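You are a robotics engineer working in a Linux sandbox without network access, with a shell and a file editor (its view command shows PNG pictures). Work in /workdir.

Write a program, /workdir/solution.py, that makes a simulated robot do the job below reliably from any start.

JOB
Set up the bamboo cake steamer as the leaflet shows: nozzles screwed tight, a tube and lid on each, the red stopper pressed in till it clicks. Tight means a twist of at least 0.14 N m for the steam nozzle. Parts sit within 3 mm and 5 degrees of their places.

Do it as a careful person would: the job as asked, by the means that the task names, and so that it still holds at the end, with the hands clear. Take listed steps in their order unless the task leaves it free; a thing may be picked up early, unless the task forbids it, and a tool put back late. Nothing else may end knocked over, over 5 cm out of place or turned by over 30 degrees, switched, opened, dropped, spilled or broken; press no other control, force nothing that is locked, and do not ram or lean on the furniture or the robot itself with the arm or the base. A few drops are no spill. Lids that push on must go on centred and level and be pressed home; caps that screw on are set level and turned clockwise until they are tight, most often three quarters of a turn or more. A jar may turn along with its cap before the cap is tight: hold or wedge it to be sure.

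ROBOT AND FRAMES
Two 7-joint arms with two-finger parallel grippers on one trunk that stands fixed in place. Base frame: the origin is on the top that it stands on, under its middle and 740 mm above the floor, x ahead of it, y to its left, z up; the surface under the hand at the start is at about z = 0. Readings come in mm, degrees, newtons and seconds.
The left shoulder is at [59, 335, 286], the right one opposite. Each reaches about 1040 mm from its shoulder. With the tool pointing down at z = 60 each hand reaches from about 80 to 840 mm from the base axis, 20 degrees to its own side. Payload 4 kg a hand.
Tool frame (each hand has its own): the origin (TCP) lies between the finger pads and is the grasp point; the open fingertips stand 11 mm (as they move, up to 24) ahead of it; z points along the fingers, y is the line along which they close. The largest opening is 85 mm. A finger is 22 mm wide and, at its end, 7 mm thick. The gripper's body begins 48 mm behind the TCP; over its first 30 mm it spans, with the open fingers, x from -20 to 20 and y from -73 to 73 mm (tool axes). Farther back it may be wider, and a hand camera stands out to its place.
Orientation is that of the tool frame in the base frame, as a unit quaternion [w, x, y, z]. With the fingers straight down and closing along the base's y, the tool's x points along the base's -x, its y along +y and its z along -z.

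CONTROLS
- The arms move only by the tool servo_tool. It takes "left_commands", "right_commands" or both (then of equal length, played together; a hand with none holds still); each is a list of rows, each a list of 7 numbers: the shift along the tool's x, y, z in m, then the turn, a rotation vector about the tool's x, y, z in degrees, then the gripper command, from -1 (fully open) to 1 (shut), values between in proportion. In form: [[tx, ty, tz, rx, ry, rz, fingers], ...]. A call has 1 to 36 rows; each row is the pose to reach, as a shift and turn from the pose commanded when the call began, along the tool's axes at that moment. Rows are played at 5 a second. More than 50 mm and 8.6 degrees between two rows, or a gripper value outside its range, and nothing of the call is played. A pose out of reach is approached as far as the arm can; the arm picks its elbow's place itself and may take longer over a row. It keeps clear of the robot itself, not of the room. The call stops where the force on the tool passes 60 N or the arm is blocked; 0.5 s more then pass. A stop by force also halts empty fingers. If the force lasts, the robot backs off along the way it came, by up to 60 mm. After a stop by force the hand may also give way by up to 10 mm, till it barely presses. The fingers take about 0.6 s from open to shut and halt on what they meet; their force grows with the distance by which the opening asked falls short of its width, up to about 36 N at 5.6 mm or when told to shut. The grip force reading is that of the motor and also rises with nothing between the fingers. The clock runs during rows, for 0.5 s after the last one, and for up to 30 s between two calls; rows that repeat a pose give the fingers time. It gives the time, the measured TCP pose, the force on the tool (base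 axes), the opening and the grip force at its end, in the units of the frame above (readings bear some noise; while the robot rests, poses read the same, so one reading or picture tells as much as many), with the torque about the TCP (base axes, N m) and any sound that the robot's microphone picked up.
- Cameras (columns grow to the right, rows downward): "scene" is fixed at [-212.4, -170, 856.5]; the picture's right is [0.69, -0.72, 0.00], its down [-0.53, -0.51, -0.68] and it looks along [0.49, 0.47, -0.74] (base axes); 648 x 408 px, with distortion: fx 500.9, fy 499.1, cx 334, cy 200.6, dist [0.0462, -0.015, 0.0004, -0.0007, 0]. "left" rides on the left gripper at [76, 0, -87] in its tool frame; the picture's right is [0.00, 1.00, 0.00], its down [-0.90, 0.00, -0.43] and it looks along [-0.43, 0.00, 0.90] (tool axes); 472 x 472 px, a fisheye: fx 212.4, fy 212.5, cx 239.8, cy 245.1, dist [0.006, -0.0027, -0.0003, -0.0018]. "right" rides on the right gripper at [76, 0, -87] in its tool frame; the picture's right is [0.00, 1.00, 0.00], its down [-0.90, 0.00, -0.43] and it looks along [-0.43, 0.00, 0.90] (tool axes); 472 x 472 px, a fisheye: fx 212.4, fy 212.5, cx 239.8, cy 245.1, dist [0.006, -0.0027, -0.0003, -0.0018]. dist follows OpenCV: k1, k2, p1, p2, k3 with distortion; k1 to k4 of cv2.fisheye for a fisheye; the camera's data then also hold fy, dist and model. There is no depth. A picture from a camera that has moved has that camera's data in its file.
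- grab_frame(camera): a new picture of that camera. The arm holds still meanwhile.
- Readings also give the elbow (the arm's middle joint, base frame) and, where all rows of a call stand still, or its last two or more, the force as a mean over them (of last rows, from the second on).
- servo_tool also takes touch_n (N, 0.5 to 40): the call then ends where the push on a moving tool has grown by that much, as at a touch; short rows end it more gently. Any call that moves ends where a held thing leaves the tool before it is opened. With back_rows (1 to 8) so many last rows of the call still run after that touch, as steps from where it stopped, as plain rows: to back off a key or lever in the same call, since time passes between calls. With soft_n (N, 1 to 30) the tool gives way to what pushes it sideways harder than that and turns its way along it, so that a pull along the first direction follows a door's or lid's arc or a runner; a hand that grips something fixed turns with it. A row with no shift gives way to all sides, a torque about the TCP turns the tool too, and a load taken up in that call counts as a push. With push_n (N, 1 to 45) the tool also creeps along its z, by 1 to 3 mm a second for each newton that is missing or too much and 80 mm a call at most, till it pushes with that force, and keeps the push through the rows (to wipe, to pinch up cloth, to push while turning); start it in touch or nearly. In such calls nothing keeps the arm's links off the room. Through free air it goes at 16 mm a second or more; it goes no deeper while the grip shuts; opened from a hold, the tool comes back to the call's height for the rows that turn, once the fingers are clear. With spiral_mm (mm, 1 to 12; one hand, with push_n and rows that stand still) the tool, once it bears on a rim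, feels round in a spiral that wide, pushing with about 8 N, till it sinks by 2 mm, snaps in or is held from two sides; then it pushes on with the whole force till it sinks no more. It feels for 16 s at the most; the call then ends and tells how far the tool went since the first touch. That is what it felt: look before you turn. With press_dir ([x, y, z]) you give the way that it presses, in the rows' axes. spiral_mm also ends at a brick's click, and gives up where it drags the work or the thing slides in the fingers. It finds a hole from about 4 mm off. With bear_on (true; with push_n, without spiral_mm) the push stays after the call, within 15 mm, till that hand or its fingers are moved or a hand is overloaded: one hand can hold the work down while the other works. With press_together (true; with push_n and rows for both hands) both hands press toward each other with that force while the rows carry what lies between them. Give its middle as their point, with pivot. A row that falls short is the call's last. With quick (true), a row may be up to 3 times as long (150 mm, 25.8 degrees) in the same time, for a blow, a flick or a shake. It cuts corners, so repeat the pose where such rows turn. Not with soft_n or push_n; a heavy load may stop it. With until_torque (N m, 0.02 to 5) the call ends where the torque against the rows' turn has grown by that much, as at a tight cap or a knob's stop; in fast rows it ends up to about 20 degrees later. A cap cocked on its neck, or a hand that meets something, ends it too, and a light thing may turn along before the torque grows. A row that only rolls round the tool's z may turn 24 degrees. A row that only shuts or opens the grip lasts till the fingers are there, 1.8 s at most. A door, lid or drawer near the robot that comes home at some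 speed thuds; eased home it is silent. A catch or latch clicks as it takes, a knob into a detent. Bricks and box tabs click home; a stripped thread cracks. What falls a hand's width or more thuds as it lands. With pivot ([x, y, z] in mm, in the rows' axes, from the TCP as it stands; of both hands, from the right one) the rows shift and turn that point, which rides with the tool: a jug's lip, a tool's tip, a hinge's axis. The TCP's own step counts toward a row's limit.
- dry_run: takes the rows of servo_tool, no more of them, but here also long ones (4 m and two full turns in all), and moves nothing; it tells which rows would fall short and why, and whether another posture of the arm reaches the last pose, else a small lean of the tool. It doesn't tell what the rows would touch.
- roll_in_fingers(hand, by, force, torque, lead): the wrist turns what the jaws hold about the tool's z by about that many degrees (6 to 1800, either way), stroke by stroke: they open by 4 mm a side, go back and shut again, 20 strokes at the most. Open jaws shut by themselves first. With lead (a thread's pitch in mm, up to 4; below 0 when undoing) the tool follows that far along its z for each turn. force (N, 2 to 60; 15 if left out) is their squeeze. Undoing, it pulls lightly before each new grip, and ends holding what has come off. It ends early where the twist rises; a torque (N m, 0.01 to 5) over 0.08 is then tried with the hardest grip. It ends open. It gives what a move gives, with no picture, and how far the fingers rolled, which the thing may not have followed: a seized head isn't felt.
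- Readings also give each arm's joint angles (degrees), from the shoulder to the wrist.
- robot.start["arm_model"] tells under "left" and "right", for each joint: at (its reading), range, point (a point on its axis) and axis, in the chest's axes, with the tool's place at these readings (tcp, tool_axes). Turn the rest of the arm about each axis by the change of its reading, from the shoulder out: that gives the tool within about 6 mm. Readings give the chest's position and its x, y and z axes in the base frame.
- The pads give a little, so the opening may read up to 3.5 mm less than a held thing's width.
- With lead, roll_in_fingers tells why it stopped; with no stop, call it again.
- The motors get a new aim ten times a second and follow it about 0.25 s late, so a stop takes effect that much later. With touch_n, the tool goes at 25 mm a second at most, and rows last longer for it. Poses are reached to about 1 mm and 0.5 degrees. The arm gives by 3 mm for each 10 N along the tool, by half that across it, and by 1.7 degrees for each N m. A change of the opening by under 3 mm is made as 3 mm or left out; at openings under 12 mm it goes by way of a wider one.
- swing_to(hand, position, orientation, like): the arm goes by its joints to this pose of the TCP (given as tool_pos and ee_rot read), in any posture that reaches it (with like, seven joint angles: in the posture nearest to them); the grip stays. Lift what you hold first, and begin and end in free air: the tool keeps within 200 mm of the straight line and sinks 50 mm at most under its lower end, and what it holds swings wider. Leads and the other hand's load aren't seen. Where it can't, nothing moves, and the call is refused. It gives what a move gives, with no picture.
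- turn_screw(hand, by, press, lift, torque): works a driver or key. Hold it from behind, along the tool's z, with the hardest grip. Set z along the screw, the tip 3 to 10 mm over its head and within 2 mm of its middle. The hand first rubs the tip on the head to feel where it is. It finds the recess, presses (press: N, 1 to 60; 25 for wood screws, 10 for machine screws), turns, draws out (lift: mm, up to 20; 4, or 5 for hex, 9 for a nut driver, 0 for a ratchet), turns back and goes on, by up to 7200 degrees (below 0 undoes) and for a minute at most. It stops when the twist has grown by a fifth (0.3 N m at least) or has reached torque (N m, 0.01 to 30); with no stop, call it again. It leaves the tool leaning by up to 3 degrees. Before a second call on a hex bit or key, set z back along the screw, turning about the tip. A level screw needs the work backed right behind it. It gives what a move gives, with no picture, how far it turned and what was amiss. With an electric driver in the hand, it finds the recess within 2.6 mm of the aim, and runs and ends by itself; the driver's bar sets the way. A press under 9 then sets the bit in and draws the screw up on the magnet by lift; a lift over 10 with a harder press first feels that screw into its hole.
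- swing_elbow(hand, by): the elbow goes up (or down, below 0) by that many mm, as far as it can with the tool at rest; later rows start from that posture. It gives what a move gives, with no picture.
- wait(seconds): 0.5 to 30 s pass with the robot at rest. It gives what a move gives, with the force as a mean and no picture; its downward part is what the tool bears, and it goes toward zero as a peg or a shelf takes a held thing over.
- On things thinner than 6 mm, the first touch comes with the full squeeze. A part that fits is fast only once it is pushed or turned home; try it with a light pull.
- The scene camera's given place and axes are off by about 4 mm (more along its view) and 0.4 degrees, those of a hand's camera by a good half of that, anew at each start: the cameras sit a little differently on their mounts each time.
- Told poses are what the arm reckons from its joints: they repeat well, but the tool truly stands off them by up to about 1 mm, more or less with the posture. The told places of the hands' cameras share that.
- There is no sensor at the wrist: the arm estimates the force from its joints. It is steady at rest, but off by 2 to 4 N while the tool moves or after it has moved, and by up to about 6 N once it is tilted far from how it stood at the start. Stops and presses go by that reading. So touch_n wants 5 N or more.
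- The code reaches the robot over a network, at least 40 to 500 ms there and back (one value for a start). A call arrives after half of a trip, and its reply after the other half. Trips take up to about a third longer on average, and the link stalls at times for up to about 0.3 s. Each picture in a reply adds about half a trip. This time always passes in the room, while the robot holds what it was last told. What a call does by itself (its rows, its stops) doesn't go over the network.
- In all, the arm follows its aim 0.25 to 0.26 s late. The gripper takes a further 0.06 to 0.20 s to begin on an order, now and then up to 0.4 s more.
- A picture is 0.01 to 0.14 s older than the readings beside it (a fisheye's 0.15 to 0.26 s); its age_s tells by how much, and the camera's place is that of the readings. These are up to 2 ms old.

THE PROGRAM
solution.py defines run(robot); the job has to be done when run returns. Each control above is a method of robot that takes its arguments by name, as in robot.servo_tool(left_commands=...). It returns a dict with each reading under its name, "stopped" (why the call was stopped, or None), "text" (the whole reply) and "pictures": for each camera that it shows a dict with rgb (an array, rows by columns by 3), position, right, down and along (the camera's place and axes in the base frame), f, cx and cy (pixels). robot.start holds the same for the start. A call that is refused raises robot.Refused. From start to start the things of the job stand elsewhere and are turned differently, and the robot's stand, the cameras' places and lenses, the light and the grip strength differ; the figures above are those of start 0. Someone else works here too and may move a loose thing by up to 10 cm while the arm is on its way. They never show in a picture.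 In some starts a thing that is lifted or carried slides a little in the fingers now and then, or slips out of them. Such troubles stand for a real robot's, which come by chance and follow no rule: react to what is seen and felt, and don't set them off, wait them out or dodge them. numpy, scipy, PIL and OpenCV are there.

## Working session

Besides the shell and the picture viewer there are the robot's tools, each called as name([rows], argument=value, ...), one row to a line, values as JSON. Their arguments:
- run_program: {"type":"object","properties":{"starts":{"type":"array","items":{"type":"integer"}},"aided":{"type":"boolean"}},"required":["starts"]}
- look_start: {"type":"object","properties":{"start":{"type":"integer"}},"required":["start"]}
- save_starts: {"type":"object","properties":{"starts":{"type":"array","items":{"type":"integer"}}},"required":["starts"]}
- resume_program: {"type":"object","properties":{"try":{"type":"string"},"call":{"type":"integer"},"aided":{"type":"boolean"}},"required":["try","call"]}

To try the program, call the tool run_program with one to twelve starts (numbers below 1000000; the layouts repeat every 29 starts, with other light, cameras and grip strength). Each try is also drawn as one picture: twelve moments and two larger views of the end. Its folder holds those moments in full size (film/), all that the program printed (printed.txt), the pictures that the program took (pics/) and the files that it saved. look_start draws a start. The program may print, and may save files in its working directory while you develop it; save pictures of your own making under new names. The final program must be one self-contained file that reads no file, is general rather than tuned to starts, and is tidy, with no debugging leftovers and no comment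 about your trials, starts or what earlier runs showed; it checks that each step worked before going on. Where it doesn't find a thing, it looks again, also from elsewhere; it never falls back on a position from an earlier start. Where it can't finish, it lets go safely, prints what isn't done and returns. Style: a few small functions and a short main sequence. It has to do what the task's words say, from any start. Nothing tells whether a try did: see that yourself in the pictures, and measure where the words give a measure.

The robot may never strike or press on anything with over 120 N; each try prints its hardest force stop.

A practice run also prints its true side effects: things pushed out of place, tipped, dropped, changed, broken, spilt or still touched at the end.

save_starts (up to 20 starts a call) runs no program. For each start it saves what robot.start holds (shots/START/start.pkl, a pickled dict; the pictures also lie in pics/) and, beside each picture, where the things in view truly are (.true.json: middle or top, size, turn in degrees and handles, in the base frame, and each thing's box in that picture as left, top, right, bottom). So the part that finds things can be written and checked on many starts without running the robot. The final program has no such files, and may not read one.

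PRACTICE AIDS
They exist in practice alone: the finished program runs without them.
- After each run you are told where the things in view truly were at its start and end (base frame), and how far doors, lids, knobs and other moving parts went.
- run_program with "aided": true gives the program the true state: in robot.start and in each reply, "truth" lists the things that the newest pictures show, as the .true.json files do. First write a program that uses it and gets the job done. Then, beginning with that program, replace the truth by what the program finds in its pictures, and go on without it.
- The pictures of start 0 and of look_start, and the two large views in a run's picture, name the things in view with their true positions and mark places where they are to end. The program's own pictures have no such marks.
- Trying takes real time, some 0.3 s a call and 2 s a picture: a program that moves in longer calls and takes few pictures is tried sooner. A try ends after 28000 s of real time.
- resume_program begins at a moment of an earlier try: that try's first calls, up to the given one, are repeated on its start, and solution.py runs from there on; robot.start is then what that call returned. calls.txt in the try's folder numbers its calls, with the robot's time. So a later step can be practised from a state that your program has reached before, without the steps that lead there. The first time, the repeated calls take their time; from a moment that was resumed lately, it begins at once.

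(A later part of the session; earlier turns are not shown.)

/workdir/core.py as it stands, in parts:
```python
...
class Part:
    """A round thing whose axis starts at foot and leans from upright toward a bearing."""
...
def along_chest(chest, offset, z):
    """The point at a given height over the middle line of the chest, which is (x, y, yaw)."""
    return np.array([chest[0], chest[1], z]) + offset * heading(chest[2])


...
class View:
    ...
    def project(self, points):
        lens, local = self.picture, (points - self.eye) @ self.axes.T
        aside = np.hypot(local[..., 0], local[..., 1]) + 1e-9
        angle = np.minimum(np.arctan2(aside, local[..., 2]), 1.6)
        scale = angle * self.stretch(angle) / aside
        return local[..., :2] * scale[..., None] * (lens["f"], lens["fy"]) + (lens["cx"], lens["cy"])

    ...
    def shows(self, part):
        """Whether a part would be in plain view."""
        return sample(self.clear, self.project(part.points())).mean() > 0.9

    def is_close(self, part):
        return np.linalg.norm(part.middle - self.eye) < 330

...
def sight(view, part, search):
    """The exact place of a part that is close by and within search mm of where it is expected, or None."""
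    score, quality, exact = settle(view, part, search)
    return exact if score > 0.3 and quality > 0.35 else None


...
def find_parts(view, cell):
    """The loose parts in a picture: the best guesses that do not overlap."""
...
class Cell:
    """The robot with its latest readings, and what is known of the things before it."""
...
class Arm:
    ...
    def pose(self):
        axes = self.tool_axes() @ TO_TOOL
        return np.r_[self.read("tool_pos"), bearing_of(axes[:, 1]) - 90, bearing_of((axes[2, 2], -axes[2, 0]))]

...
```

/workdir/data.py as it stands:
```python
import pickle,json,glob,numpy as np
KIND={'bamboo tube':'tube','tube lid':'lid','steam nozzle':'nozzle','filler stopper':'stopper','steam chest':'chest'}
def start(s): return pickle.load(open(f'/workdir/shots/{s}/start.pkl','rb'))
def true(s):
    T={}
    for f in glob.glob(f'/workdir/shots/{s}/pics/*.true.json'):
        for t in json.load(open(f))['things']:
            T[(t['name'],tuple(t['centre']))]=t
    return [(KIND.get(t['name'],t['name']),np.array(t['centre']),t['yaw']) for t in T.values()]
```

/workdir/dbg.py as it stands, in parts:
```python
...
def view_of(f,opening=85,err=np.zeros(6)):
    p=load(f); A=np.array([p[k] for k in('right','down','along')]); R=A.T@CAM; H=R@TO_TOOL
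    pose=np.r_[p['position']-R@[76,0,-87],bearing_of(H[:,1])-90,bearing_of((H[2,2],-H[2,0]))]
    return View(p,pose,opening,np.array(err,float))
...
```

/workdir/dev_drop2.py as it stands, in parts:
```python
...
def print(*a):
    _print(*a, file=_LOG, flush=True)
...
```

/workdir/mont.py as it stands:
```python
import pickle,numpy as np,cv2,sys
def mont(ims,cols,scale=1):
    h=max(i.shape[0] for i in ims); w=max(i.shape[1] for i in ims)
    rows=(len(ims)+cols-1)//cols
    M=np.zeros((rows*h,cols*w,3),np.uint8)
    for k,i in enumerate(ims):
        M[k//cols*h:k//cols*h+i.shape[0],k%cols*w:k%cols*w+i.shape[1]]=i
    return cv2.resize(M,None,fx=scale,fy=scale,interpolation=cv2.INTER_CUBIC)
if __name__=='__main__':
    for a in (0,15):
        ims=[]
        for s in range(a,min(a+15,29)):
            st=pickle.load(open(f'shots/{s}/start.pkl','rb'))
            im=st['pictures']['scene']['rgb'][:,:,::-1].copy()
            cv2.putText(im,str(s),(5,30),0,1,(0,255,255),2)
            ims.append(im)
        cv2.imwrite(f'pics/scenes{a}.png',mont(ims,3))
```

```bash
cd /workdir && ls runs/030_start411; grep -n "" runs/030_start411/calls.txt | sed -n 60,110p | cut -c1-160
```

```text
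calls.txt
film
film.png
pics
printed.txt
solution.py
60:60 115.8 s grab_frame
61:61 118.8 s servo_tool
62:62 123.5 s servo_tool
63:63 126.7 s servo_tool
64:64 127.8 s wait
65:65 127.9 s grab_frame
66:66 132.3 s servo_tool
67:67 133.6 s servo_tool
68:68 135.0 s servo_tool
69:69 137.0 s servo_tool
70:70 138.1 s wait
71:71 138.2 s grab_frame
72:72 144.0 s servo_tool
73:73 147.3 s servo_tool
74:74 148.2 s swing_elbow
75:75 151.0 s servo_tool
76:76 152.1 s wait
77:77 152.2 s grab_frame
78:78 155.4 s servo_tool
79:79 160.4 s servo_tool
80:80 162.6 s servo_tool
81:81 163.7 s wait
82:82 163.8 s grab_frame
83:83 169.1 s servo_tool
84:84 170.4 s servo_tool
85:85 173.6 s servo_tool
86:86 174.7 s wait
87:87 174.8 s grab_frame
88:88 175.9 s servo_tool
89:89 177.2 s servo_tool
90:90 178.7 s servo_tool
91:91 180.0 s servo_tool
92:92 180.8 s servo_tool
93:93 182.0 s servo_tool
94:94 183.8 s servo_tool
95:95 233.0 s roll_in_fingers
96:96 234.3 s servo_tool
97:97 235.1 s servo_tool
98:98 238.7 s servo_tool
99:99 240.5 s servo_tool
100:100 280.8 s roll_in_fingers
101:101 282.1 s servo_tool
102:102 283.1 s servo_tool
103:103 284.2 s wait
104:104 284.3 s grab_frame
105:105 288.8 s servo_tool
106:106 289.7 s swing_elbow
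107:107 292.1 s servo_tool
108:108 293.1 s wait
109:109 293.2 s grab_frame
110:110 297.9 s servo_tool
```

```bash
cd /workdir && python - <<'EOF'
from data import *
import numpy as np
np.set_printoptions(precision=0,suppress=True)
print([(k,c) for k,c,y in true(5)])
# distances of parts from arm bases over the layouts
for s in range(29):
    d=sorted((round(min(np.hypot(c[0]-60,c[1]-330),np.hypot(c[0]-60,c[1]+330))),k) for k,c,y in true(s) if k in('nozzle','tube','lid','stopper'))
    print(s,d[:3])
EOF
ls runs/030_start411/pics | head -80 | tr '\n' ' '; sed -n 28,60p runs/030_start411/calls.txt | tr '\n' ';'
```

```text
[('chest', array([450., 155.,  48.])), ('tube', array([233., 621.,  40.])), ('lid', array([ 247., -158.,   17.])), ('tube', array([165., 288.,  40.])), ('lid', array([278., 288.,  17.])), ('tube', array([273.,  56.,  40.])), ('lid', array([197., 423.,  17.])), ('nozzle', array([458., 507.,  14.])), ('nozzle', array([151., 200.,  14.])), ('nozzle', array([ 48., 172.,  14.])), ('stopper', array([278., 209.,  15.])), ('leaflet', array([690., 282., 133.]))]
0 [(140, 'lid'), (175, 'stopper'), (183, 'nozzle')]
1 [(128, 'tube'), (179, 'lid'), (242, 'lid')]
2 [(105, 'nozzle'), (135, 'tube'), (237, 'nozzle')]
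3 [(164, 'tube'), (184, 'tube'), (189, 'nozzle')]
4 [(171, 'nozzle'), (236, 'nozzle'), (247, 'nozzle')]
5 [(113, 'tube'), (158, 'nozzle'), (159, 'nozzle')]
6 [(91, 'lid'), (129, 'stopper'), (155, 'tube')]
7 [(145, 'nozzle'), (210, 'nozzle'), (234, 'nozzle')]
8 [(93, 'nozzle'), (101, 'lid'), (162, 'nozzle')]
9 [(165, 'nozzle'), (182, 'tube'), (224, 'nozzle')]
10 [(223, 'lid'), (241, 'tube'), (244, 'stopper')]
11 [(173, 'lid'), (195, 'tube'), (196, 'tube')]
12 [(115, 'nozzle'), (126, 'tube'), (181, 'tube')]
13 [(131, 'tube'), (162, 'nozzle'), (197, 'lid')]
14 [(150, 'nozzle'), (197, 'lid'), (199, 'lid')]
15 [(152, 'nozzle'), (159, 'nozzle'), (219, 'lid')]
16 [(109, 'tube'), (167, 'nozzle'), (170, 'lid')]
17 [(163, 'nozzle'), (188, 'nozzle'), (199, 'lid')]
18 [(178, 'tube'), (187, 'lid'), (210, 'tube')]
19 [(178, 'stopper'), (203, 'tube'), (220, 'nozzle')]
20 [(108, 'lid'), (150, 'tube'), (243, 'nozzle')]
21 [(147, 'nozzle'), (187, 'lid'), (200, 'tube')]
22 [(103, 'tube'), (132, 'stopper'), (197, 'lid')]
23 [(112, 'lid'), (190, 'nozzle'), (206, 'stopper')]
24 [(150, 'tube'), (235, 'stopper'), (244, 'lid')]
25 [(143, 'lid'), (203, 'nozzle'), (257, 'tube')]
26 [(119, 'tube'), (155, 'nozzle'), (218, 'stopper')]
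27 [(176, 'tube'), (197, 'nozzle'), (206, 'nozzle')]
28 [(169, 'lid'), (172, 'lid'), (186, 'tube')]
000_left.json 000_left.png 000_right.json 000_right.png 000_scene.json 000_scene.png 007_left.json 007_left.png 012_left.json 012_left.png 016_left.json 016_left.png 020_left.json 020_left.png 025_left.json 025_left.png 032_right.json 032_right.png 037_right.json 037_right.png 042_right.json 042_right.png 047_right.json 047_right.png 055_left.json 055_left.png 061_left.json 061_left.png 077_left.json 077_left.png 083_right.json 083_right.png 090_right.json 090_right.png 098_left.json 098_left.png 104_right.json 104_right.png 110_right.json 110_right.png 130_right.json 130_right.png 135_left.json 135_left.png 141_left.json 141_left.png 162_left.json 162_left.png 165_left.json 165_left.png 168_left.json 168_left.png 171_left.json 171_left.png 174_left.json 174_left.png 178_left.json 178_left.png 181_left.json 181_left.png 184_left.json 184_left.png 189_left.json 189_left.png 195_right.json 195_right.png 198_right.json 198_right.png 201_right.json 201_right.png 204_right.json 204_right.png 28 63.0 s grab_frame;29 66.7 s servo_tool;30 68.2 s swing_elbow;31 69.3 s wait;32 69.4 s grab_frame;33 72.9 s servo_tool;34 74.6 s swing_elbow;35 75.7 s wait;36 75.8 s grab_frame;37 81.0 s servo_tool;38 84.8 s servo_tool;39 85.7 s swing_elbow;40 90.3 s servo_tool;41 91.4 s wait;42 91.5 s grab_frame;43 95.8 s servo_tool;44 97.1 s servo_tool;45 99.5 s servo_tool;46 100.6 s wait;47 100.7 s grab_frame;48 101.8 s servo_tool;49 103.1 s servo_tool;50 104.6 s servo_tool;51 105.6 s servo_tool;52 106.4 s servo_tool;53 107.6 s servo_tool;54 109.3 s servo_tool;55 111.1 s servo_tool;56 112.9 s servo_tool;57 113.7 s servo_tool;58 114.7 s servo_tool;59 115.8 s wait;60 115.8 s grab_frame;
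```

```bash
cd /workdir && cat > t50.py <<'EOF'
from logs import *
cell=Cell.__new__(Cell); cell.chest,cell.stacks,cell.upset=np.array([450,155,82.]),[['neck'],['stud'],['stud'],['stud']],set()
for f in sorted(glob.glob('runs/030_start411/pics/*_[lr]*.png'))[:20]:
    v=view_of(f,60)
    print(f[-13:-4],v.pose.round(),[(tuple(p.middle[:2].round().astype(int).tolist())) for p in find_parts(v,cell) if p.kind=='nozzle'])
EOF
python t50.py
```

```text
/000_left [ 492.  545.  299. -180.    0.] [(457, 507)]
000_right [ 376.   34.  352. -180.    0.] [(152, 199), (49, 171), (458, 506)]
/007_left [428. 161. 309. -25.   0.] [(458, 509), (153, 200)]
/012_left [ 446.  126.  175. -148.    0.] []
/016_left [444. 126. 175. -68.  -0.] []
/020_left [444. 125. 176.  12.   0.] []
/025_left [ 444.  124.  175. -268.    0.] [(149, 200)]
032_right [434.  46. 175. -75.   0.] []
037_right [434.  44. 174.   5.   0.] []
042_right [434.  44. 175.  85.   0.] [(151, 200)]
047_right [ 435.   44.  175. -195.    0.] []
/055_left [280. 208. 115. -53.   0.] [(48, 171), (150, 199)]
/061_left [428. 304. 150. -30.   0.] [(456, 507)]
/077_left [465. 281. 175. -30.   0.] [(456, 507)]
083_right [  51.  170.  116. -219.  -10.] [(47, 171)]
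090_right [  51.  170.  260. -219.  -10.] [(12, 263), (151, 199), (458, 506)]
/098_left [447. 499. 117. -14. -19.] [(457, 506)]
104_right [151. 198. 116.  64.   0.] [(11, 264), (150, 200)]
110_right [395.  20. 145.  30.   0.] []
130_right [435.  45. 177.  -3.  -0.] []
```

```bash
cd /workdir && cmp solution.py solution_v8.py && echo same
```

```text
same
```

run_program(starts=[412,413,414,415,416,417,418,419,420,421,422,423])

```text
start 412: the program ran to its end; ended at 778 s after 299 calls; force stops 0; side effects: none; picture: runs/031_start412/film.png
truly, at the start (base frame, mm): steam chest middle [430.0, 75.0, 48.0], turned -95.0 degrees; bamboo tube middle [201.0, 394.0, 40.0], turned -96.0 degrees; tube lid middle [76.0, -240.0, 17.0], turned -48.0 degrees; bamboo tube middle [277.0, 254.0, 40.0], turned 31.0 degrees; tube lid middle [219.0, -159.0, 17.0], turned 76.0 degrees; bamboo tube middle [250.0, -85.0, 40.0], turned -79.0 degrees; tube lid middle [126.0, -79.0, 17.0], turned -156.0 degrees; steam nozzle middle [270.0, 443.0, 14.0], turned 180.0 degrees; steam nozzle middle [445.0, -230.0, 14.0], turned 48.0 degrees; steam nozzle middle [230.0, 102.0, 14.0], turned 70.0 degrees; filler stopper middle [114.0, 212.0, 15.0], turned 13.0 degrees; leaflet middle [673.0, 24.0, 133.0], turned -87.0 degrees; kopitiam cup middle [697.0, -482.0, 33.0], turned -60.0 degrees
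truly, at the end (base frame, mm): steam chest middle [430.0, 75.0, 48.0], turned -95.0 degrees; bamboo tube middle [441.0, 187.0, 126.0], turned -135.0 degrees; tube lid middle [425.0, 23.0, 175.0], turned -8.0 degrees; bamboo tube middle [433.0, 106.0, 126.0], turned -11.0 degrees; tube lid middle [434.0, 105.0, 175.0], turned 50.0 degrees; bamboo tube middle [425.0, 24.0, 126.0], turned -19.0 degrees; tube lid middle [441.0, 186.0, 175.0], turned -107.0 degrees; steam nozzle middle [441.0, 187.0, 95.0], turned 104.0 degrees; steam nozzle middle [433.0, 105.0, 95.0], turned 0.0 degrees; filler stopper middle [418.0, -50.0, 98.0], turned -19.0 degrees; coarse rice flour box middle [730.0, 550.0, 80.0], turned -82.0 degrees; kopitiam cup middle [697.0, -482.0, 33.0], turned -60.0 degrees; grated palm sugar jar middle [710.0, 420.0, 55.0], turned -96.0 degrees
fit nozzle 2 - the nozzle is not in the fingers
fit tube 3 - it needs a new grip
fit lid 1 - it needs a new grip

start 413: the program ran to its end; ended at 721 s after 254 calls; force stops 0; side effects: none; picture: runs/031_start413/film.png
truly, at the start (base frame, mm): steam chest middle [389.0, -17.0, 48.0], turned -100.0 degrees; bamboo tube middle [240.0, 174.0, 40.0], turned -114.0 degrees; tube lid middle [217.0, -67.0, 17.0], turned 86.0 degrees; bamboo tube middle [415.0, 280.0, 40.0], turned -111.0 degrees; tube lid middle [137.0, 107.0, 17.0], turned 12.0 degrees; bamboo tube middle [393.0, -350.0, 40.0], turned -147.0 degrees; tube lid middle [365.0, 453.0, 17.0], turned -12.0 degrees; steam nozzle middle [37.0, 121.0, 14.0], turned 29.0 degrees; steam nozzle middle [293.0, -305.0, 14.0], turned 37.0 degrees; steam nozzle middle [183.0, 254.0, 14.0], turned 119.0 degrees; filler stopper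 middle [348.0, 274.0, 15.0], turned 177.0 degrees; leaflet middle [654.0, 60.0, 133.0], turned -89.0 degrees; grated palm sugar jar middle [710.0, 370.0, 55.0], turned -96.0 degrees
truly, at the end (base frame, mm): steam chest middle [389.0, -17.0, 48.0], turned -100.0 degrees; bamboo tube middle [394.0, 13.0, 126.0], turned -122.0 degrees; tube lid middle [381.0, -69.0, 175.0], turned 125.0 degrees; bamboo tube middle [408.0, 94.0, 126.0], turned -157.0 degrees; tube lid middle [395.0, 12.0, 175.0], turned 37.0 degrees; bamboo tube middle [380.0, -68.0, 126.0], turned -76.0 degrees; tube lid middle [408.0, 94.0, 175.0], turned -92.0 degrees; steam nozzle middle [380.0, -68.0, 95.0], turned -7.0 degrees; filler stopper middle [367.0, -141.0, 98.0], turned 139.0 degrees; kopitiam cup middle [697.0, -532.0, 33.0], turned -60.0 degrees; coarse rice flour box middle [730.0, 500.0, 80.0], turned -82.0 degrees

start 414: the program ran to its end; ended at 737 s after 285 calls; force stops 0; side effects: none; picture: runs/031_start414/film.png
truly, at the start (base frame, mm): steam chest middle [323.0, 71.0, 48.0], turned -93.0 degrees; bamboo tube middle [468.0, 332.0, 40.0], turned 113.0 degrees; tube lid middle [284.0, -180.0, 17.0], turned 141.0 degrees; bamboo tube middle [113.0, -8.0, 40.0], turned -155.0 degrees; tube lid middle [194.0, -107.0, 17.0], turned 16.0 degrees; bamboo tube middle [363.0, -307.0, 40.0], turned -92.0 degrees; tube lid middle [150.0, 375.0, 17.0], turned -119.0 degrees; steam nozzle middle [191.0, 11.0, 14.0], turned -94.0 degrees; steam nozzle middle [152.0, -317.0, 14.0], turned -122.0 degrees; steam nozzle middle [91.0, -171.0, 14.0], turned -1.0 degrees; filler stopper middle [140.0, 116.0, 15.0], turned 67.0 degrees; leaflet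 middle [607.0, 27.0, 133.0], turned -96.0 degrees
truly, at the end (base frame, mm): steam chest middle [323.0, 71.0, 48.0], turned -93.0 degrees; bamboo tube middle [328.0, 183.0, 126.0], turned 90.0 degrees; tube lid middle [322.0, 18.0, 175.0], turned 178.0 degrees; bamboo tube middle [325.0, 101.0, 126.0], turned 150.0 degrees; tube lid middle [326.0, 101.0, 175.0], turned 71.0 degrees; bamboo tube middle [321.0, 18.0, 126.0], turned -34.0 degrees; tube lid middle [328.0, 184.0, 175.0], turned -156.0 degrees; steam nozzle middle [328.0, 183.0, 95.0], turned -22.0 degrees; coarse rice flour box middle [680.0, 550.0, 80.0], turned -82.0 degrees; kopitiam cup middle [647.0, -482.0, 33.0], turned -60.0 degrees; grated palm sugar jar middle [660.0, 420.0, 55.0], turned -96.0 degrees
fit nozzle 1 - it needs a new grip
fit lid 3 - it needs a new grip

start 415: the program ran to its end; ended at 689 s after 253 calls; force stops 0; side effects: none; picture: runs/031_start415/film.png
truly, at the start (base frame, mm): steam chest middle [361.0, -99.0, 48.0], turned -83.0 degrees; bamboo tube middle [237.0, 289.0, 40.0], turned -40.0 degrees; tube lid middle [419.0, -360.0, 17.0], turned 95.0 degrees; bamboo tube middle [419.0, 236.0, 40.0], turned 48.0 degrees; tube lid middle [186.0, 111.0, 17.0], turned -2.0 degrees; bamboo tube middle [306.0, -362.0, 40.0], turned 113.0 degrees; tube lid middle [442.0, 351.0, 17.0], turned 110.0 degrees; steam nozzle middle [236.0, 191.0, 14.0], turned 74.0 degrees; steam nozzle middle [224.0, -350.0, 14.0], turned 169.0 degrees; steam nozzle middle [110.0, 67.0, 14.0], turned 124.0 degrees; filler stopper middle [216.0, -28.0, 15.0], turned -121.0 degrees; leaflet middle [650.0, -165.0, 133.0], turned -80.0 degrees; kopitiam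 cup middle [697.0, -582.0, 33.0], turned -60.0 degrees; grated palm sugar jar middle [710.0, 320.0, 55.0], turned -96.0 degrees
truly, at the end (base frame, mm): steam chest middle [361.0, -99.0, 48.0], turned -83.0 degrees; bamboo tube middle [347.0, 12.0, 126.0], turned -98.0 degrees; tube lid middle [368.0, -151.0, 175.0], turned 154.0 degrees; bamboo tube middle [357.0, -69.0, 126.0], turned -168.0 degrees; tube lid middle [358.0, -69.0, 175.0], turned -41.0 degrees; bamboo tube middle [368.0, -151.0, 126.0], turned 173.0 degrees; tube lid middle [348.0, 12.0, 175.0], turned 69.0 degrees; steam nozzle middle [347.0, 12.0, 95.0], turned 73.0 degrees; steam nozzle middle [368.0, -151.0, 95.0], turned -160.0 degrees; filler stopper middle [378.0, -224.0, 98.0], turned 179.0 degrees; kopitiam cup middle [697.0, -582.0, 33.0], turned -60.0 degrees; coarse rice flour box middle [730.0, 450.0, 80.0], turned -82.0 degrees

start 416: the program ran to its end; ended at 738 s after 250 calls; force stops 0; side effects: none; picture: runs/031_start416/film.png
truly, at the start (base frame, mm): steam chest middle [390.0, -76.0, 48.0], turned 90.0 degrees; bamboo tube middle [436.0, 240.0, 40.0], turned -101.0 degrees; tube lid middle [241.0, -80.0, 17.0], turned -102.0 degrees; bamboo tube middle [277.0, 226.0, 40.0], turned -150.0 degrees; tube lid middle [130.0, -118.0, 17.0], turned -139.0 degrees; bamboo tube middle [419.0, -322.0, 40.0], turned -178.0 degrees; tube lid middle [201.0, 84.0, 17.0], turned 55.0 degrees; steam nozzle middle [404.0, 338.0, 14.0], turned -153.0 degrees; steam nozzle middle [237.0, -5.0, 14.0], turned -68.0 degrees; steam nozzle middle [114.0, -9.0, 14.0], turned 179.0 degrees; filler stopper middle [96.0, 89.0, 15.0], turned 37.0 degrees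; leaflet middle [631.0, 36.0, 133.0], turned -81.0 degrees; grated palm sugar jar middle [710.0, 320.0, 55.0], turned -96.0 degrees
truly, at the end (base frame, mm): steam chest middle [390.0, -76.0, 48.0], turned 90.0 degrees; bamboo tube middle [390.0, -24.0, 126.0], turned -126.0 degrees; tube lid middle [389.0, -107.0, 175.0], turned -88.0 degrees; bamboo tube middle [390.0, -106.0, 126.0], turned -174.0 degrees; tube lid middle [390.0, -189.0, 175.0], turned -85.0 degrees; bamboo tube middle [390.0, -188.0, 126.0], turned -148.0 degrees; tube lid middle [390.0, -25.0, 175.0], turned 62.0 degrees; steam nozzle middle [390.0, -24.0, 95.0], turned 96.0 degrees; steam nozzle middle [390.0, -106.0, 95.0], turned -157.0 degrees; steam nozzle middle [390.0, -188.0, 95.0], turned 131.0 degrees; filler stopper middle [391.0, 50.0, 98.0], turned 0.0 degrees; kopitiam cup middle [697.0, -582.0, 33.0], turned -60.0 degrees; coarse rice flour box middle [730.0, 450.0, 80.0], turned -82.0 degrees

start 417: the program ran to its end; ended at 685 s after 262 calls; force stops 0; side effects: none; picture: runs/031_start417/film.png
truly, at the start (base frame, mm): steam chest middle [400.0, -64.0, 48.0], turned 97.0 degrees; bamboo tube middle [423.0, 228.0, 40.0], turned 175.0 degrees; tube lid middle [214.0, -408.0, 17.0], turned 142.0 degrees; bamboo tube middle [233.0, 240.0, 40.0], turned 100.0 degrees; tube lid middle [371.0, -491.0, 17.0], turned -91.0 degrees; bamboo tube middle [218.0, -214.0, 40.0], turned 46.0 degrees; tube lid middle [355.0, 337.0, 17.0], turned 124.0 degrees; steam nozzle middle [202.0, 25.0, 14.0], turned -120.0 degrees; steam nozzle middle [193.0, -109.0, 14.0], turned -24.0 degrees; steam nozzle middle [130.0, -15.0, 14.0], turned 160.0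 degrees; filler stopper middle [188.0, 100.0, 15.0], turned -12.0 degrees; leaflet middle [664.0, -98.0, 133.0], turned -96.0 degrees; grated palm sugar jar middle [710.0, 320.0, 55.0], turned -96.0 degrees; kopitiam cup middle [697.0, -582.0, 33.0], turned -60.0 degrees
truly, at the end (base frame, mm): steam chest middle [400.0, -64.0, 48.0], turned 97.0 degrees; bamboo tube middle [404.0, -93.0, 126.0], turned 40.0 degrees; tube lid middle [404.0, -93.0, 175.0], turned 108.0 degrees; bamboo tube middle [393.0, -12.0, 126.0], turned 57.0 degrees; tube lid middle [415.0, -175.0, 175.0], turned -10.0 degrees; bamboo tube middle [414.0, -175.0, 126.0], turned 64.0 degrees; tube lid middle [394.0, -12.0, 175.0], turned 48.0 degrees; steam nozzle middle [414.0, -175.0, 95.0], turned -67.0 degrees; filler stopper middle [384.0, 61.0, 98.0], turned -42.0 degrees; kopitiam cup middle [697.0, -582.0, 33.0], turned -60.0 degrees; coarse rice flour box middle [730.0, 450.0, 80.0], turned -82.0 degrees
fit lid 2 - it needs a new grip

start 418: the program ran to its end; ended at 712 s after 271 calls; force stops 0; side effects: none; picture: runs/031_start418/film.png
truly, at the start (base frame, mm): steam chest middle [418.0, 164.0, 48.0], turned 85.0 degrees; bamboo tube middle [231.0, 398.0, 40.0], turned -7.0 degrees; tube lid middle [351.0, -273.0, 17.0], turned 28.0 degrees; bamboo tube middle [129.0, 435.0, 40.0], turned 70.0 degrees; tube lid middle [341.0, -81.0, 17.0], turned -81.0 degrees; bamboo tube middle [55.0, 149.0, 40.0], turned -149.0 degrees; tube lid middle [282.0, 474.0, 17.0], turned 63.0 degrees; steam nozzle middle [221.0, 165.0, 14.0], turned 46.0 degrees; steam nozzle middle [259.0, 88.0, 14.0], turned -43.0 degrees; steam nozzle middle [160.0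, 274.0, 14.0], turned 99.0 degrees; filler stopper middle [454.0, -172.0, 15.0], turned -3.0 degrees; leaflet middle [662.0, 219.0, 133.0], turned -92.0 degrees
truly, at the end (base frame, mm): steam chest middle [418.0, 164.0, 48.0], turned 85.0 degrees; bamboo tube middle [415.0, 134.0, 126.0], turned -90.0 degrees; tube lid middle [409.0, 52.0, 175.0], turned 74.0 degrees; bamboo tube middle [422.0, 216.0, 126.0], turned 16.0 degrees; tube lid middle [416.0, 135.0, 175.0], turned -36.0 degrees; bamboo tube middle [408.0, 52.0, 126.0], turned 157.0 degrees; tube lid middle [422.0, 215.0, 175.0], turned -17.0 degrees; steam nozzle middle [415.0, 134.0, 95.0], turned 44.0 degrees; steam nozzle middle [408.0, 52.0, 95.0], turned -40.0 degrees; steam nozzle middle [422.0, 216.0, 95.0], turned 81.0 degrees; filler stopper middle [428.0, 289.0, 98.0], turned 42.0 degrees; grated palm sugar jar middle [710.0, 520.0, 55.0], turned -96.0 degrees; coarse rice flour box middle [730.0, 650.0, 80.0], turned -82.0 degrees
fit tube 1 - it needs a new grip

start 419: the program ran to its end; ended at 735 s after 255 calls; force stops 0; side effects: none; picture: runs/031_start419/film.png
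truly, at the start (base frame, mm): steam chest middle [335.0, -62.0, 48.0], turned 84.0 degrees; bamboo tube middle [257.0, 314.0, 40.0], turned 60.0 degrees; tube lid middle [257.0, -322.0, 17.0], turned 162.0 degrees; bamboo tube middle [497.0, 205.0, 40.0], turned -117.0 degrees; tube lid middle [117.0, 22.0, 17.0], turned -111.0 degrees; bamboo tube middle [190.0, -318.0, 40.0], turned 177.0 degrees; tube lid middle [258.0, 240.0, 17.0], turned 169.0 degrees; steam nozzle middle [357.0, 243.0, 14.0], turned -128.0 degrees; steam nozzle middle [137.0, -64.0, 14.0], turned -167.0 degrees; steam nozzle middle [67.0, 168.0, 14.0], turned -18.0 degrees; filler stopper middle [136.0, 138.0, 15.0], turned -157.0 degrees; leaflet middle [584.0, -104.0, 133.0], turned -86.0 degrees; grated palm sugar jar middle [710.0, 320.0, 55.0], turned -96.0 degrees; coarse rice flour box middle [730.0, 450.0, 80.0], turned -82.0 degrees
truly, at the end (base frame, mm): steam chest middle [335.0, -62.0, 48.0], turned 84.0 degrees; bamboo tube middle [340.0, -11.0, 126.0], turned -2.0 degrees; tube lid middle [324.0, -173.0, 175.0], turned -123.0 degrees; bamboo tube middle [332.0, -92.0, 126.0], turned 104.0 degrees; tube lid middle [332.0, -93.0, 175.0], turned -171.0 degrees; bamboo tube middle [323.0, -173.0, 126.0], turned -153.0 degrees; tube lid middle [340.0, -12.0, 175.0], turned 132.0 degrees; steam nozzle middle [340.0, -10.0, 95.0], turned -129.0 degrees; steam nozzle middle [324.0, -173.0, 95.0], turned 138.0 degrees; steam nozzle middle [332.0, -92.0, 95.0], turned -46.0 degrees; filler stopper middle [348.0, 63.0, 98.0], turned 158.0 degrees; kopitiam cup middle [697.0, -582.0, 33.0], turned -60.0 degrees; coarse rice flour box middle [730.0, 450.0, 80.0], turned -82.0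 degrees

start 420: the program ran to its end; ended at 725 s after 274 calls; force stops 0; side effects: none; picture: runs/031_start420/film.png
truly, at the start (base frame, mm): steam chest middle [457.0, 116.0, 48.0], turned -90.0 degrees; bamboo tube middle [297.0, 252.0, 40.0], turned -26.0 degrees; tube lid middle [177.0, -87.0, 17.0], turned 1.0 degrees; bamboo tube middle [356.0, 408.0, 40.0], turned 144.0 degrees; tube lid middle [145.0, -150.0, 17.0], turned 87.0 degrees; bamboo tube middle [513.0, -143.0, 40.0], turned -110.0 degrees; tube lid middle [123.0, 143.0, 17.0], turned -175.0 degrees; steam nozzle middle [244.0, 484.0, 14.0], turned -38.0 degrees; steam nozzle middle [280.0, 125.0, 14.0], turned -112.0 degrees; steam nozzle middle [194.0, 263.0, 14.0], turned -124.0 degrees; filler stopper middle [315.0, -130.0, 15.0], turned -40.0 degrees; leaflet middle [678.0, 228.0, 133.0], turned -93.0 degrees; grated palm sugar jar middle [710.0, 520.0, 55.0], turned -96.0 degrees
truly, at the end (base frame, mm): steam chest middle [457.0, 116.0, 48.0], turned -90.0 degrees; bamboo tube middle [457.0, 146.0, 126.0], turned -51.0 degrees; tube lid middle [456.0, 146.0, 175.0], turned 80.0 degrees; bamboo tube middle [457.0, 228.0, 126.0], turned 98.0 degrees; tube lid middle [456.0, 64.0, 175.0], turned 148.0 degrees; bamboo tube middle [456.0, 64.0, 126.0], turned -81.0 degrees; tube lid middle [456.0, 227.0, 175.0], turned -106.0 degrees; steam nozzle middle [456.0, 64.0, 95.0], turned -122.0 degrees; steam nozzle middle [457.0, 146.0, 95.0], turned -171.0 degrees; filler stopper middle [456.0, -10.0, 98.0], turned -55.0 degrees; grated palm sugar jar middle [710.0, 520.0, 55.0], turned -96.0 degrees; coarse rice flour box middle [730.0, 650.0, 80.0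], turned -82.0 degrees
fit nozzle 3 - the nozzle is not in the fingers
fit tube 2 - it needs a new grip

start 421: the program ran to its end; ended at 735 s after 253 calls; force stops 0; side effects: none; picture: runs/031_start421/film.png
truly, at the start (base frame, mm): steam chest middle [390.0, -65.0, 48.0], turned -96.0 degrees; bamboo tube middle [321.0, 301.0, 40.0], turned -161.0 degrees; tube lid middle [299.0, -325.0, 17.0], turned 89.0 degrees; bamboo tube middle [180.0, 65.0, 40.0], turned -179.0 degrees; tube lid middle [225.0, -186.0, 17.0], turned 62.0 degrees; bamboo tube middle [133.0, -73.0, 40.0], turned 172.0 degrees; tube lid middle [361.0, 224.0, 17.0], turned 169.0 degrees; steam nozzle middle [109.0, 186.0, 14.0], turned 118.0 degrees; steam nozzle middle [214.0, -371.0, 14.0], turned -32.0 degrees; steam nozzle middle [214.0, -24.0, 14.0], turned -118.0 degrees; filler stopper middle [455.0, -335.0, 15.0], turned -4.0 degrees; leaflet middle [662.0, -100.0, 133.0], turned -98.0 degrees; kopitiam cup middle [697.0, -582.0, 33.0], turned -60.0 degrees
truly, at the end (base frame, mm): steam chest middle [390.0, -65.0, 48.0], turned -96.0 degrees; bamboo tube middle [403.0, 47.0, 126.0], turned 164.0 degrees; tube lid middle [385.0, -117.0, 175.0], turned 142.0 degrees; bamboo tube middle [393.0, -35.0, 126.0], turned 125.0 degrees; tube lid middle [392.0, -35.0, 175.0], turned 100.0 degrees; bamboo tube middle [384.0, -116.0, 126.0], turned 130.0 degrees; tube lid middle [403.0, 46.0, 175.0], turned 139.0 degrees; steam nozzle middle [402.0, 47.0, 95.0], turned 87.0 degrees; steam nozzle middle [385.0, -116.0, 95.0], turned 5.0 degrees; steam nozzle middle [393.0, -35.0, 95.0], turned -69.0 degrees; filler stopper middle [377.0, -190.0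, 98.0], turned 17.0 degrees; kopitiam cup middle [697.0, -582.0, 33.0], turned -60.0 degrees; coarse rice flour box middle [730.0, 450.0, 80.0], turned -82.0 degrees

start 422: the program ran to its end; ended at 787 s after 262 calls; force stops 0; side effects: none; picture: runs/031_start422/film.png
truly, at the start (base frame, mm): steam chest middle [437.0, 21.0, 48.0], turned -113.0 degrees; bamboo tube middle [127.0, 244.0, 40.0], turned -107.0 degrees; tube lid middle [56.0, -160.0, 17.0], turned 110.0 degrees; bamboo tube middle [260.0, 352.0, 40.0], turned 69.0 degrees; tube lid middle [242.0, -188.0, 17.0], turned 71.0 degrees; bamboo tube middle [364.0, -339.0, 40.0], turned -57.0 degrees; tube lid middle [126.0, -127.0, 17.0], turned 177.0 degrees; steam nozzle middle [229.0, -95.0, 14.0], turned -98.0 degrees; steam nozzle middle [222.0, -371.0, 14.0], turned -44.0 degrees; steam nozzle middle [164.0, 81.0, 14.0], turned -108.0 degrees; filler stopper middle [247.0, 84.0, 15.0], turned 121.0 degrees; leaflet middle [694.0, -27.0, 133.0], turned -89.0 degrees; kopitiam cup middle [697.0, -582.0, 33.0], turned -60.0 degrees; grated palm sugar jar middle [710.0, 320.0, 55.0], turned -96.0 degrees
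truly, at the end (base frame, mm): steam chest middle [437.0, 21.0, 48.0], turned -113.0 degrees; bamboo tube middle [449.0, 49.0, 126.0], turned -125.0 degrees; tube lid middle [448.0, 49.0, 175.0], turned 166.0 degrees; bamboo tube middle [481.0, 124.0, 126.0], turned -3.0 degrees; tube lid middle [416.0, -28.0, 175.0], turned 122.0 degrees; bamboo tube middle [417.0, -27.0, 126.0], turned -11.0 degrees; tube lid middle [480.0, 124.0, 175.0], turned -128.0 degrees; steam nozzle middle [449.0, 49.0, 95.0], turned -64.0 degrees; steam nozzle middle [417.0, -27.0, 95.0], turned 6.0 degrees; steam nozzle middle [481.0, 124.0, 95.0], turned -82.0 degrees; filler stopper middle [388.0, -95.0, 98.0], turned 72.0 degrees; kopitiam cup middle [697.0, -582.0, 33.0], turned -60.0 degrees; coarse rice flour box middle [730.0, 450.0, 80.0], turned -82.0 degrees

start 423: the program ran to its end; ended at 858 s after 291 calls; force stops 0; side effects: none; picture: runs/031_start423/film.png
truly, at the start (base frame, mm): steam chest middle [399.0, 63.0, 48.0], turned -91.0 degrees; bamboo tube middle [437.0, 464.0, 40.0], turned 38.0 degrees; tube lid middle [83.0, -102.0, 17.0], turned 135.0 degrees; bamboo tube middle [126.0, 70.0, 40.0], turned 156.0 degrees; tube lid middle [257.0, -304.0, 17.0], turned 86.0 degrees; bamboo tube middle [322.0, -196.0, 40.0], turned 179.0 degrees; tube lid middle [223.0, 32.0, 17.0], turned -107.0 degrees; steam nozzle middle [236.0, 264.0, 14.0], turned 2.0 degrees; steam nozzle middle [411.0, -229.0, 14.0], turned -30.0 degrees; steam nozzle middle [223.0, 341.0, 14.0], turned 150.0 degrees; filler stopper middle [213.0, -173.0, 15.0], turned 91.0 degrees; leaflet middle [677.0, -46.0, 133.0], turned -88.0 degrees
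truly, at the end (base frame, mm): steam chest middle [399.0, 63.0, 48.0], turned -91.0 degrees; bamboo tube middle [401.0, 176.0, 126.0], turned -19.0 degrees; tube lid middle [401.0, 93.0, 175.0], turned -179.0 degrees; bamboo tube middle [400.0, 93.0, 126.0], turned 63.0 degrees; tube lid middle [399.0, 12.0, 175.0], turned 128.0 degrees; bamboo tube middle [398.0, 12.0, 126.0], turned -162.0 degrees; tube lid middle [402.0, 176.0, 175.0], turned -79.0 degrees; steam nozzle middle [398.0, 11.0, 95.0], turned -49.0 degrees; filler stopper middle [396.0, -63.0, 98.0], turned -66.0 degrees; coarse rice flour box middle [730.0, 550.0, 80.0], turned -82.0 degrees; kopitiam cup middle [697.0, -482.0, 33.0], turned -60.0 degrees; grated palm sugar jar middle [710.0, 420.0, 55.0], turned -96.0 degrees
fit stopper 0 - the stopper is not in the fingers
fit stopper 0 - the stopper is not in the fingers
fit stopper 0 - it needs a new grip
fit stopper 0 - it needs a new grip
```

View /workdir/runs/031_start414/film.png

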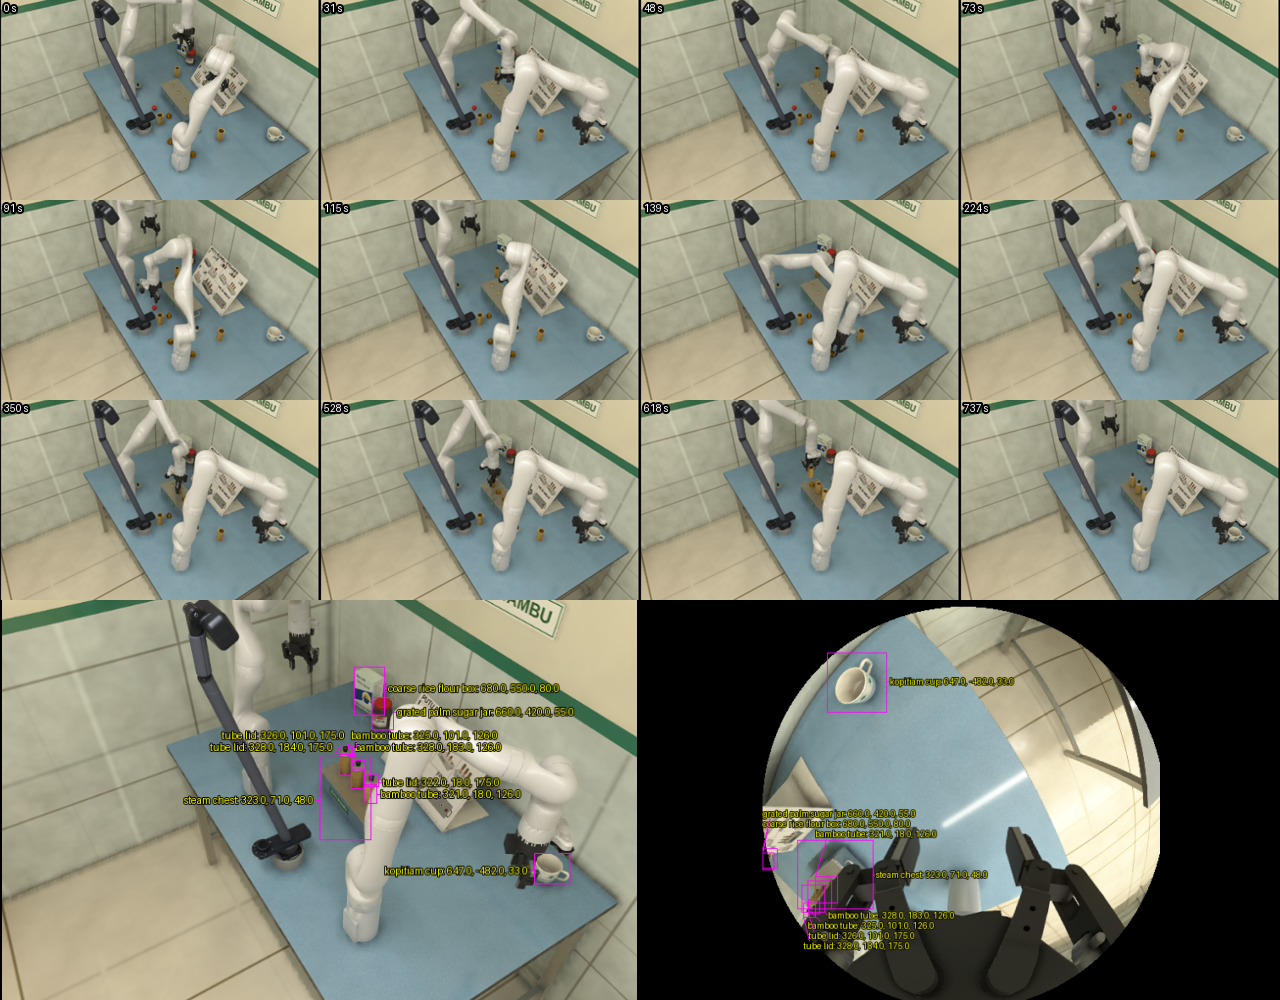

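View /workdir/runs/031_start423/film.png

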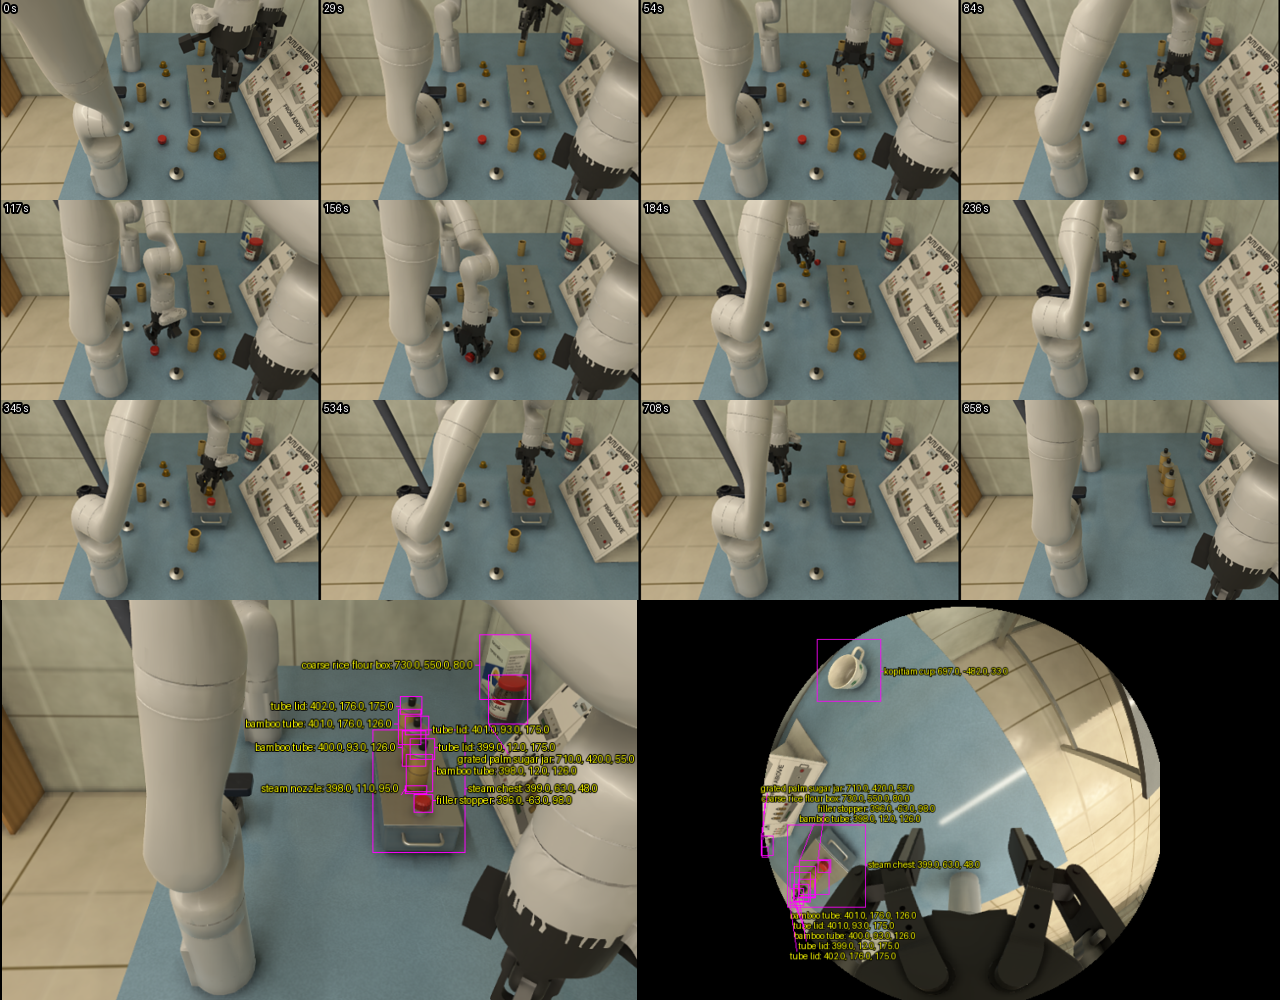

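```bash
cd /workdir; ls runs/031_start414/pics | tr '\n' ' ' | sed 's/[0-9]*_[a-z]*\.json//g'; echo; ls runs/031_start423/pics | tr '\n' ' ' | sed 's/[0-9]*_[a-z]*\.json//g'; cat logs.py; cat m.py
```

```text
 000_left.png  000_right.png  000_scene.png  009_left.png  013_left.png  020_left.png  024_left.png  028_left.png  033_left.png  040_right.png  045_right.png  050_right.png  055_right.png  059_right.png  066_right.png  080_right.png  089_left.png  101_left.png  104_left.png  111_left.png  132_left.png  135_left.png  141_left.png  161_left.png  166_left.png  172_left.png  192_left.png  200_right.png  206_right.png  213_right.png  221_left.png  226_left.png  233_left.png  236_left.png  242_left.png  249_left.png  252_left.png  257_left.png  264_left.png  268_left.png  273_left.png  280_left.png  284_left.png  295_left.png  300_right.png  305_right.png  312_right.png  316_right.png  319_right.png  322_right.png 
 000_left.png  000_right.png  000_scene.png  009_left.png  013_left.png  018_left.png  022_left.png  026_left.png  031_left.png  038_right.png  043_right.png  047_right.png  052_right.png  060_left.png  068_left.png  071_left.png  080_left.png  083_left.png  096_left.png  102_right.png  117_right.png  121_right.png  127_right.png  140_right.png  144_right.png  149_right.png  169_right.png  172_right.png  179_right.png  198_right.png  201_right.png  206_right.png  226_right.png  229_right.png  234_right.png  241_right.png  245_right.png  251_right.png  258_right.png  263_left.png  269_left.png  276_left.png  279_left.png  284_left.png  292_left.png  295_left.png  300_left.png  307_left.png  310_left.png  316_left.png  323_left.png  326_left.png  329_left.png  332_left.png from dbg import *
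import re,glob,json
np.set_printoptions(precision=1,suppress=True,linewidth=200)
import os
def logfile(run): return f'runs/{run}/log.txt' if os.path.exists(f'runs/{run}/log.txt') else f'runs/{run}/printed.txt'
def err(run,side):
    m=re.findall(rf'calibrate: {side} err (\[.*?\])',open(logfile(run)).read()); return eval(m[-1]) if m else [0]*6
def pics(run):
    """call number -> dict(file, side, opening, lines)"""
    files=[f for f in sorted(glob.glob(f'runs/{run}/pics/*.png'),key=lambda f:int(f.split('/')[-1].split('_')[0])) if '/000_' not in f]
    out={};op={'l':85,'r':85};cur=None
    for line in open(logfile(run)):
        m=re.match(r'\s+#(\d+) pic (\w+)',line)
        if m:
            if len(out)>=len(files): break
            cur=out[int(m[1])]=dict(file=files[len(out)],side=m[2],opening=op[m[2][0]],lines=[],run=run); continue
        m=re.match(r'\s+#\d+ [\d.]+ ([lr]) .* o([\d.]+) J',line)
        if m: op[m[1]]=float(m[2]); cur=None
        elif cur is not None: cur['lines'].append(line.strip())
    return out
def vw(p): return view_of(p['file'],p['opening'],err(p['run'],p['side']))
def tile(v,p,size,parts=None,n=400): return cv2.resize(crop(v,p,size,S=12,parts=[p] if parts is None else parts),(n,n),interpolation=cv2.INTER_AREA)
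import sys,cv2,numpy as np
from mont import mont
# usage: m.py out cols scale rot files...
out,cols,scale,rot=sys.argv[1],int(sys.argv[2]),float(sys.argv[3]),int(sys.argv[4])
ims=[]
for f in sys.argv[5:]:
    im=cv2.imread(f)
    if rot: im=im[::-1,::-1].copy()
    cv2.putText(im,f.split('/')[-1][:-4],(2,14),0,.5,(0,255,255),1)
    ims.append(im)
cv2.imwrite(out,mont(ims,cols,scale))
```

```bash
cd /workdir && python m.py /tmp/m.png 3 0.9 0 runs/031_start414/pics/080_right.png runs/031_start414/pics/319_right.png runs/031_start414/pics/322_right.png && python - <<'EOF'
from logs import *
import sys
# height of the stopper in 414, triangulated from the late hand pictures
chest=np.array([323,71,-93.])
P=Part('stopper',along_chest(chest,126,83))
views=[]
for f in sorted(glob.glob('runs/031_start414/pics/*_[lr]*.png')):
    n=int(f.split('/')[-1][:3])
    if n<80: continue
    v=view_of(f,64)
    if v.shows(P) and v.is_close(P):
        s=sight(v,P,10)
        if s: views.append((v,v.project(s.middle))); print(f[-13:-4],s.middle)
fit=least_squares(lambda p:np.concatenate([v.project(p)-px for v,px in views]),P.middle,loss='soft_l1')
print('triangulated middle',fit.x,'expected',P.middle)
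EOF
```

```text
080_right [315.4 -53.1  97.5]
/111_left [315.9 -49.4  97.5]
/132_left [317.4 -50.   97.5]
/161_left [317.3 -48.5  97.5]
206_right [315.3 -53.7  97.5]
/226_left [315.9 -48.4  97.5]
/233_left [316.3 -49.3  97.5]
/257_left [316.7 -49.9  97.5]
/264_left [317.  -50.4  97.5]
/273_left [317.7 -48.   97.5]
/280_left [317.5 -49.6  97.5]
322_right [318.5 -51.1  97.5]
triangulated middle [316.7 -50.1  97. ] expected [316.4 -54.8  97.5]
```

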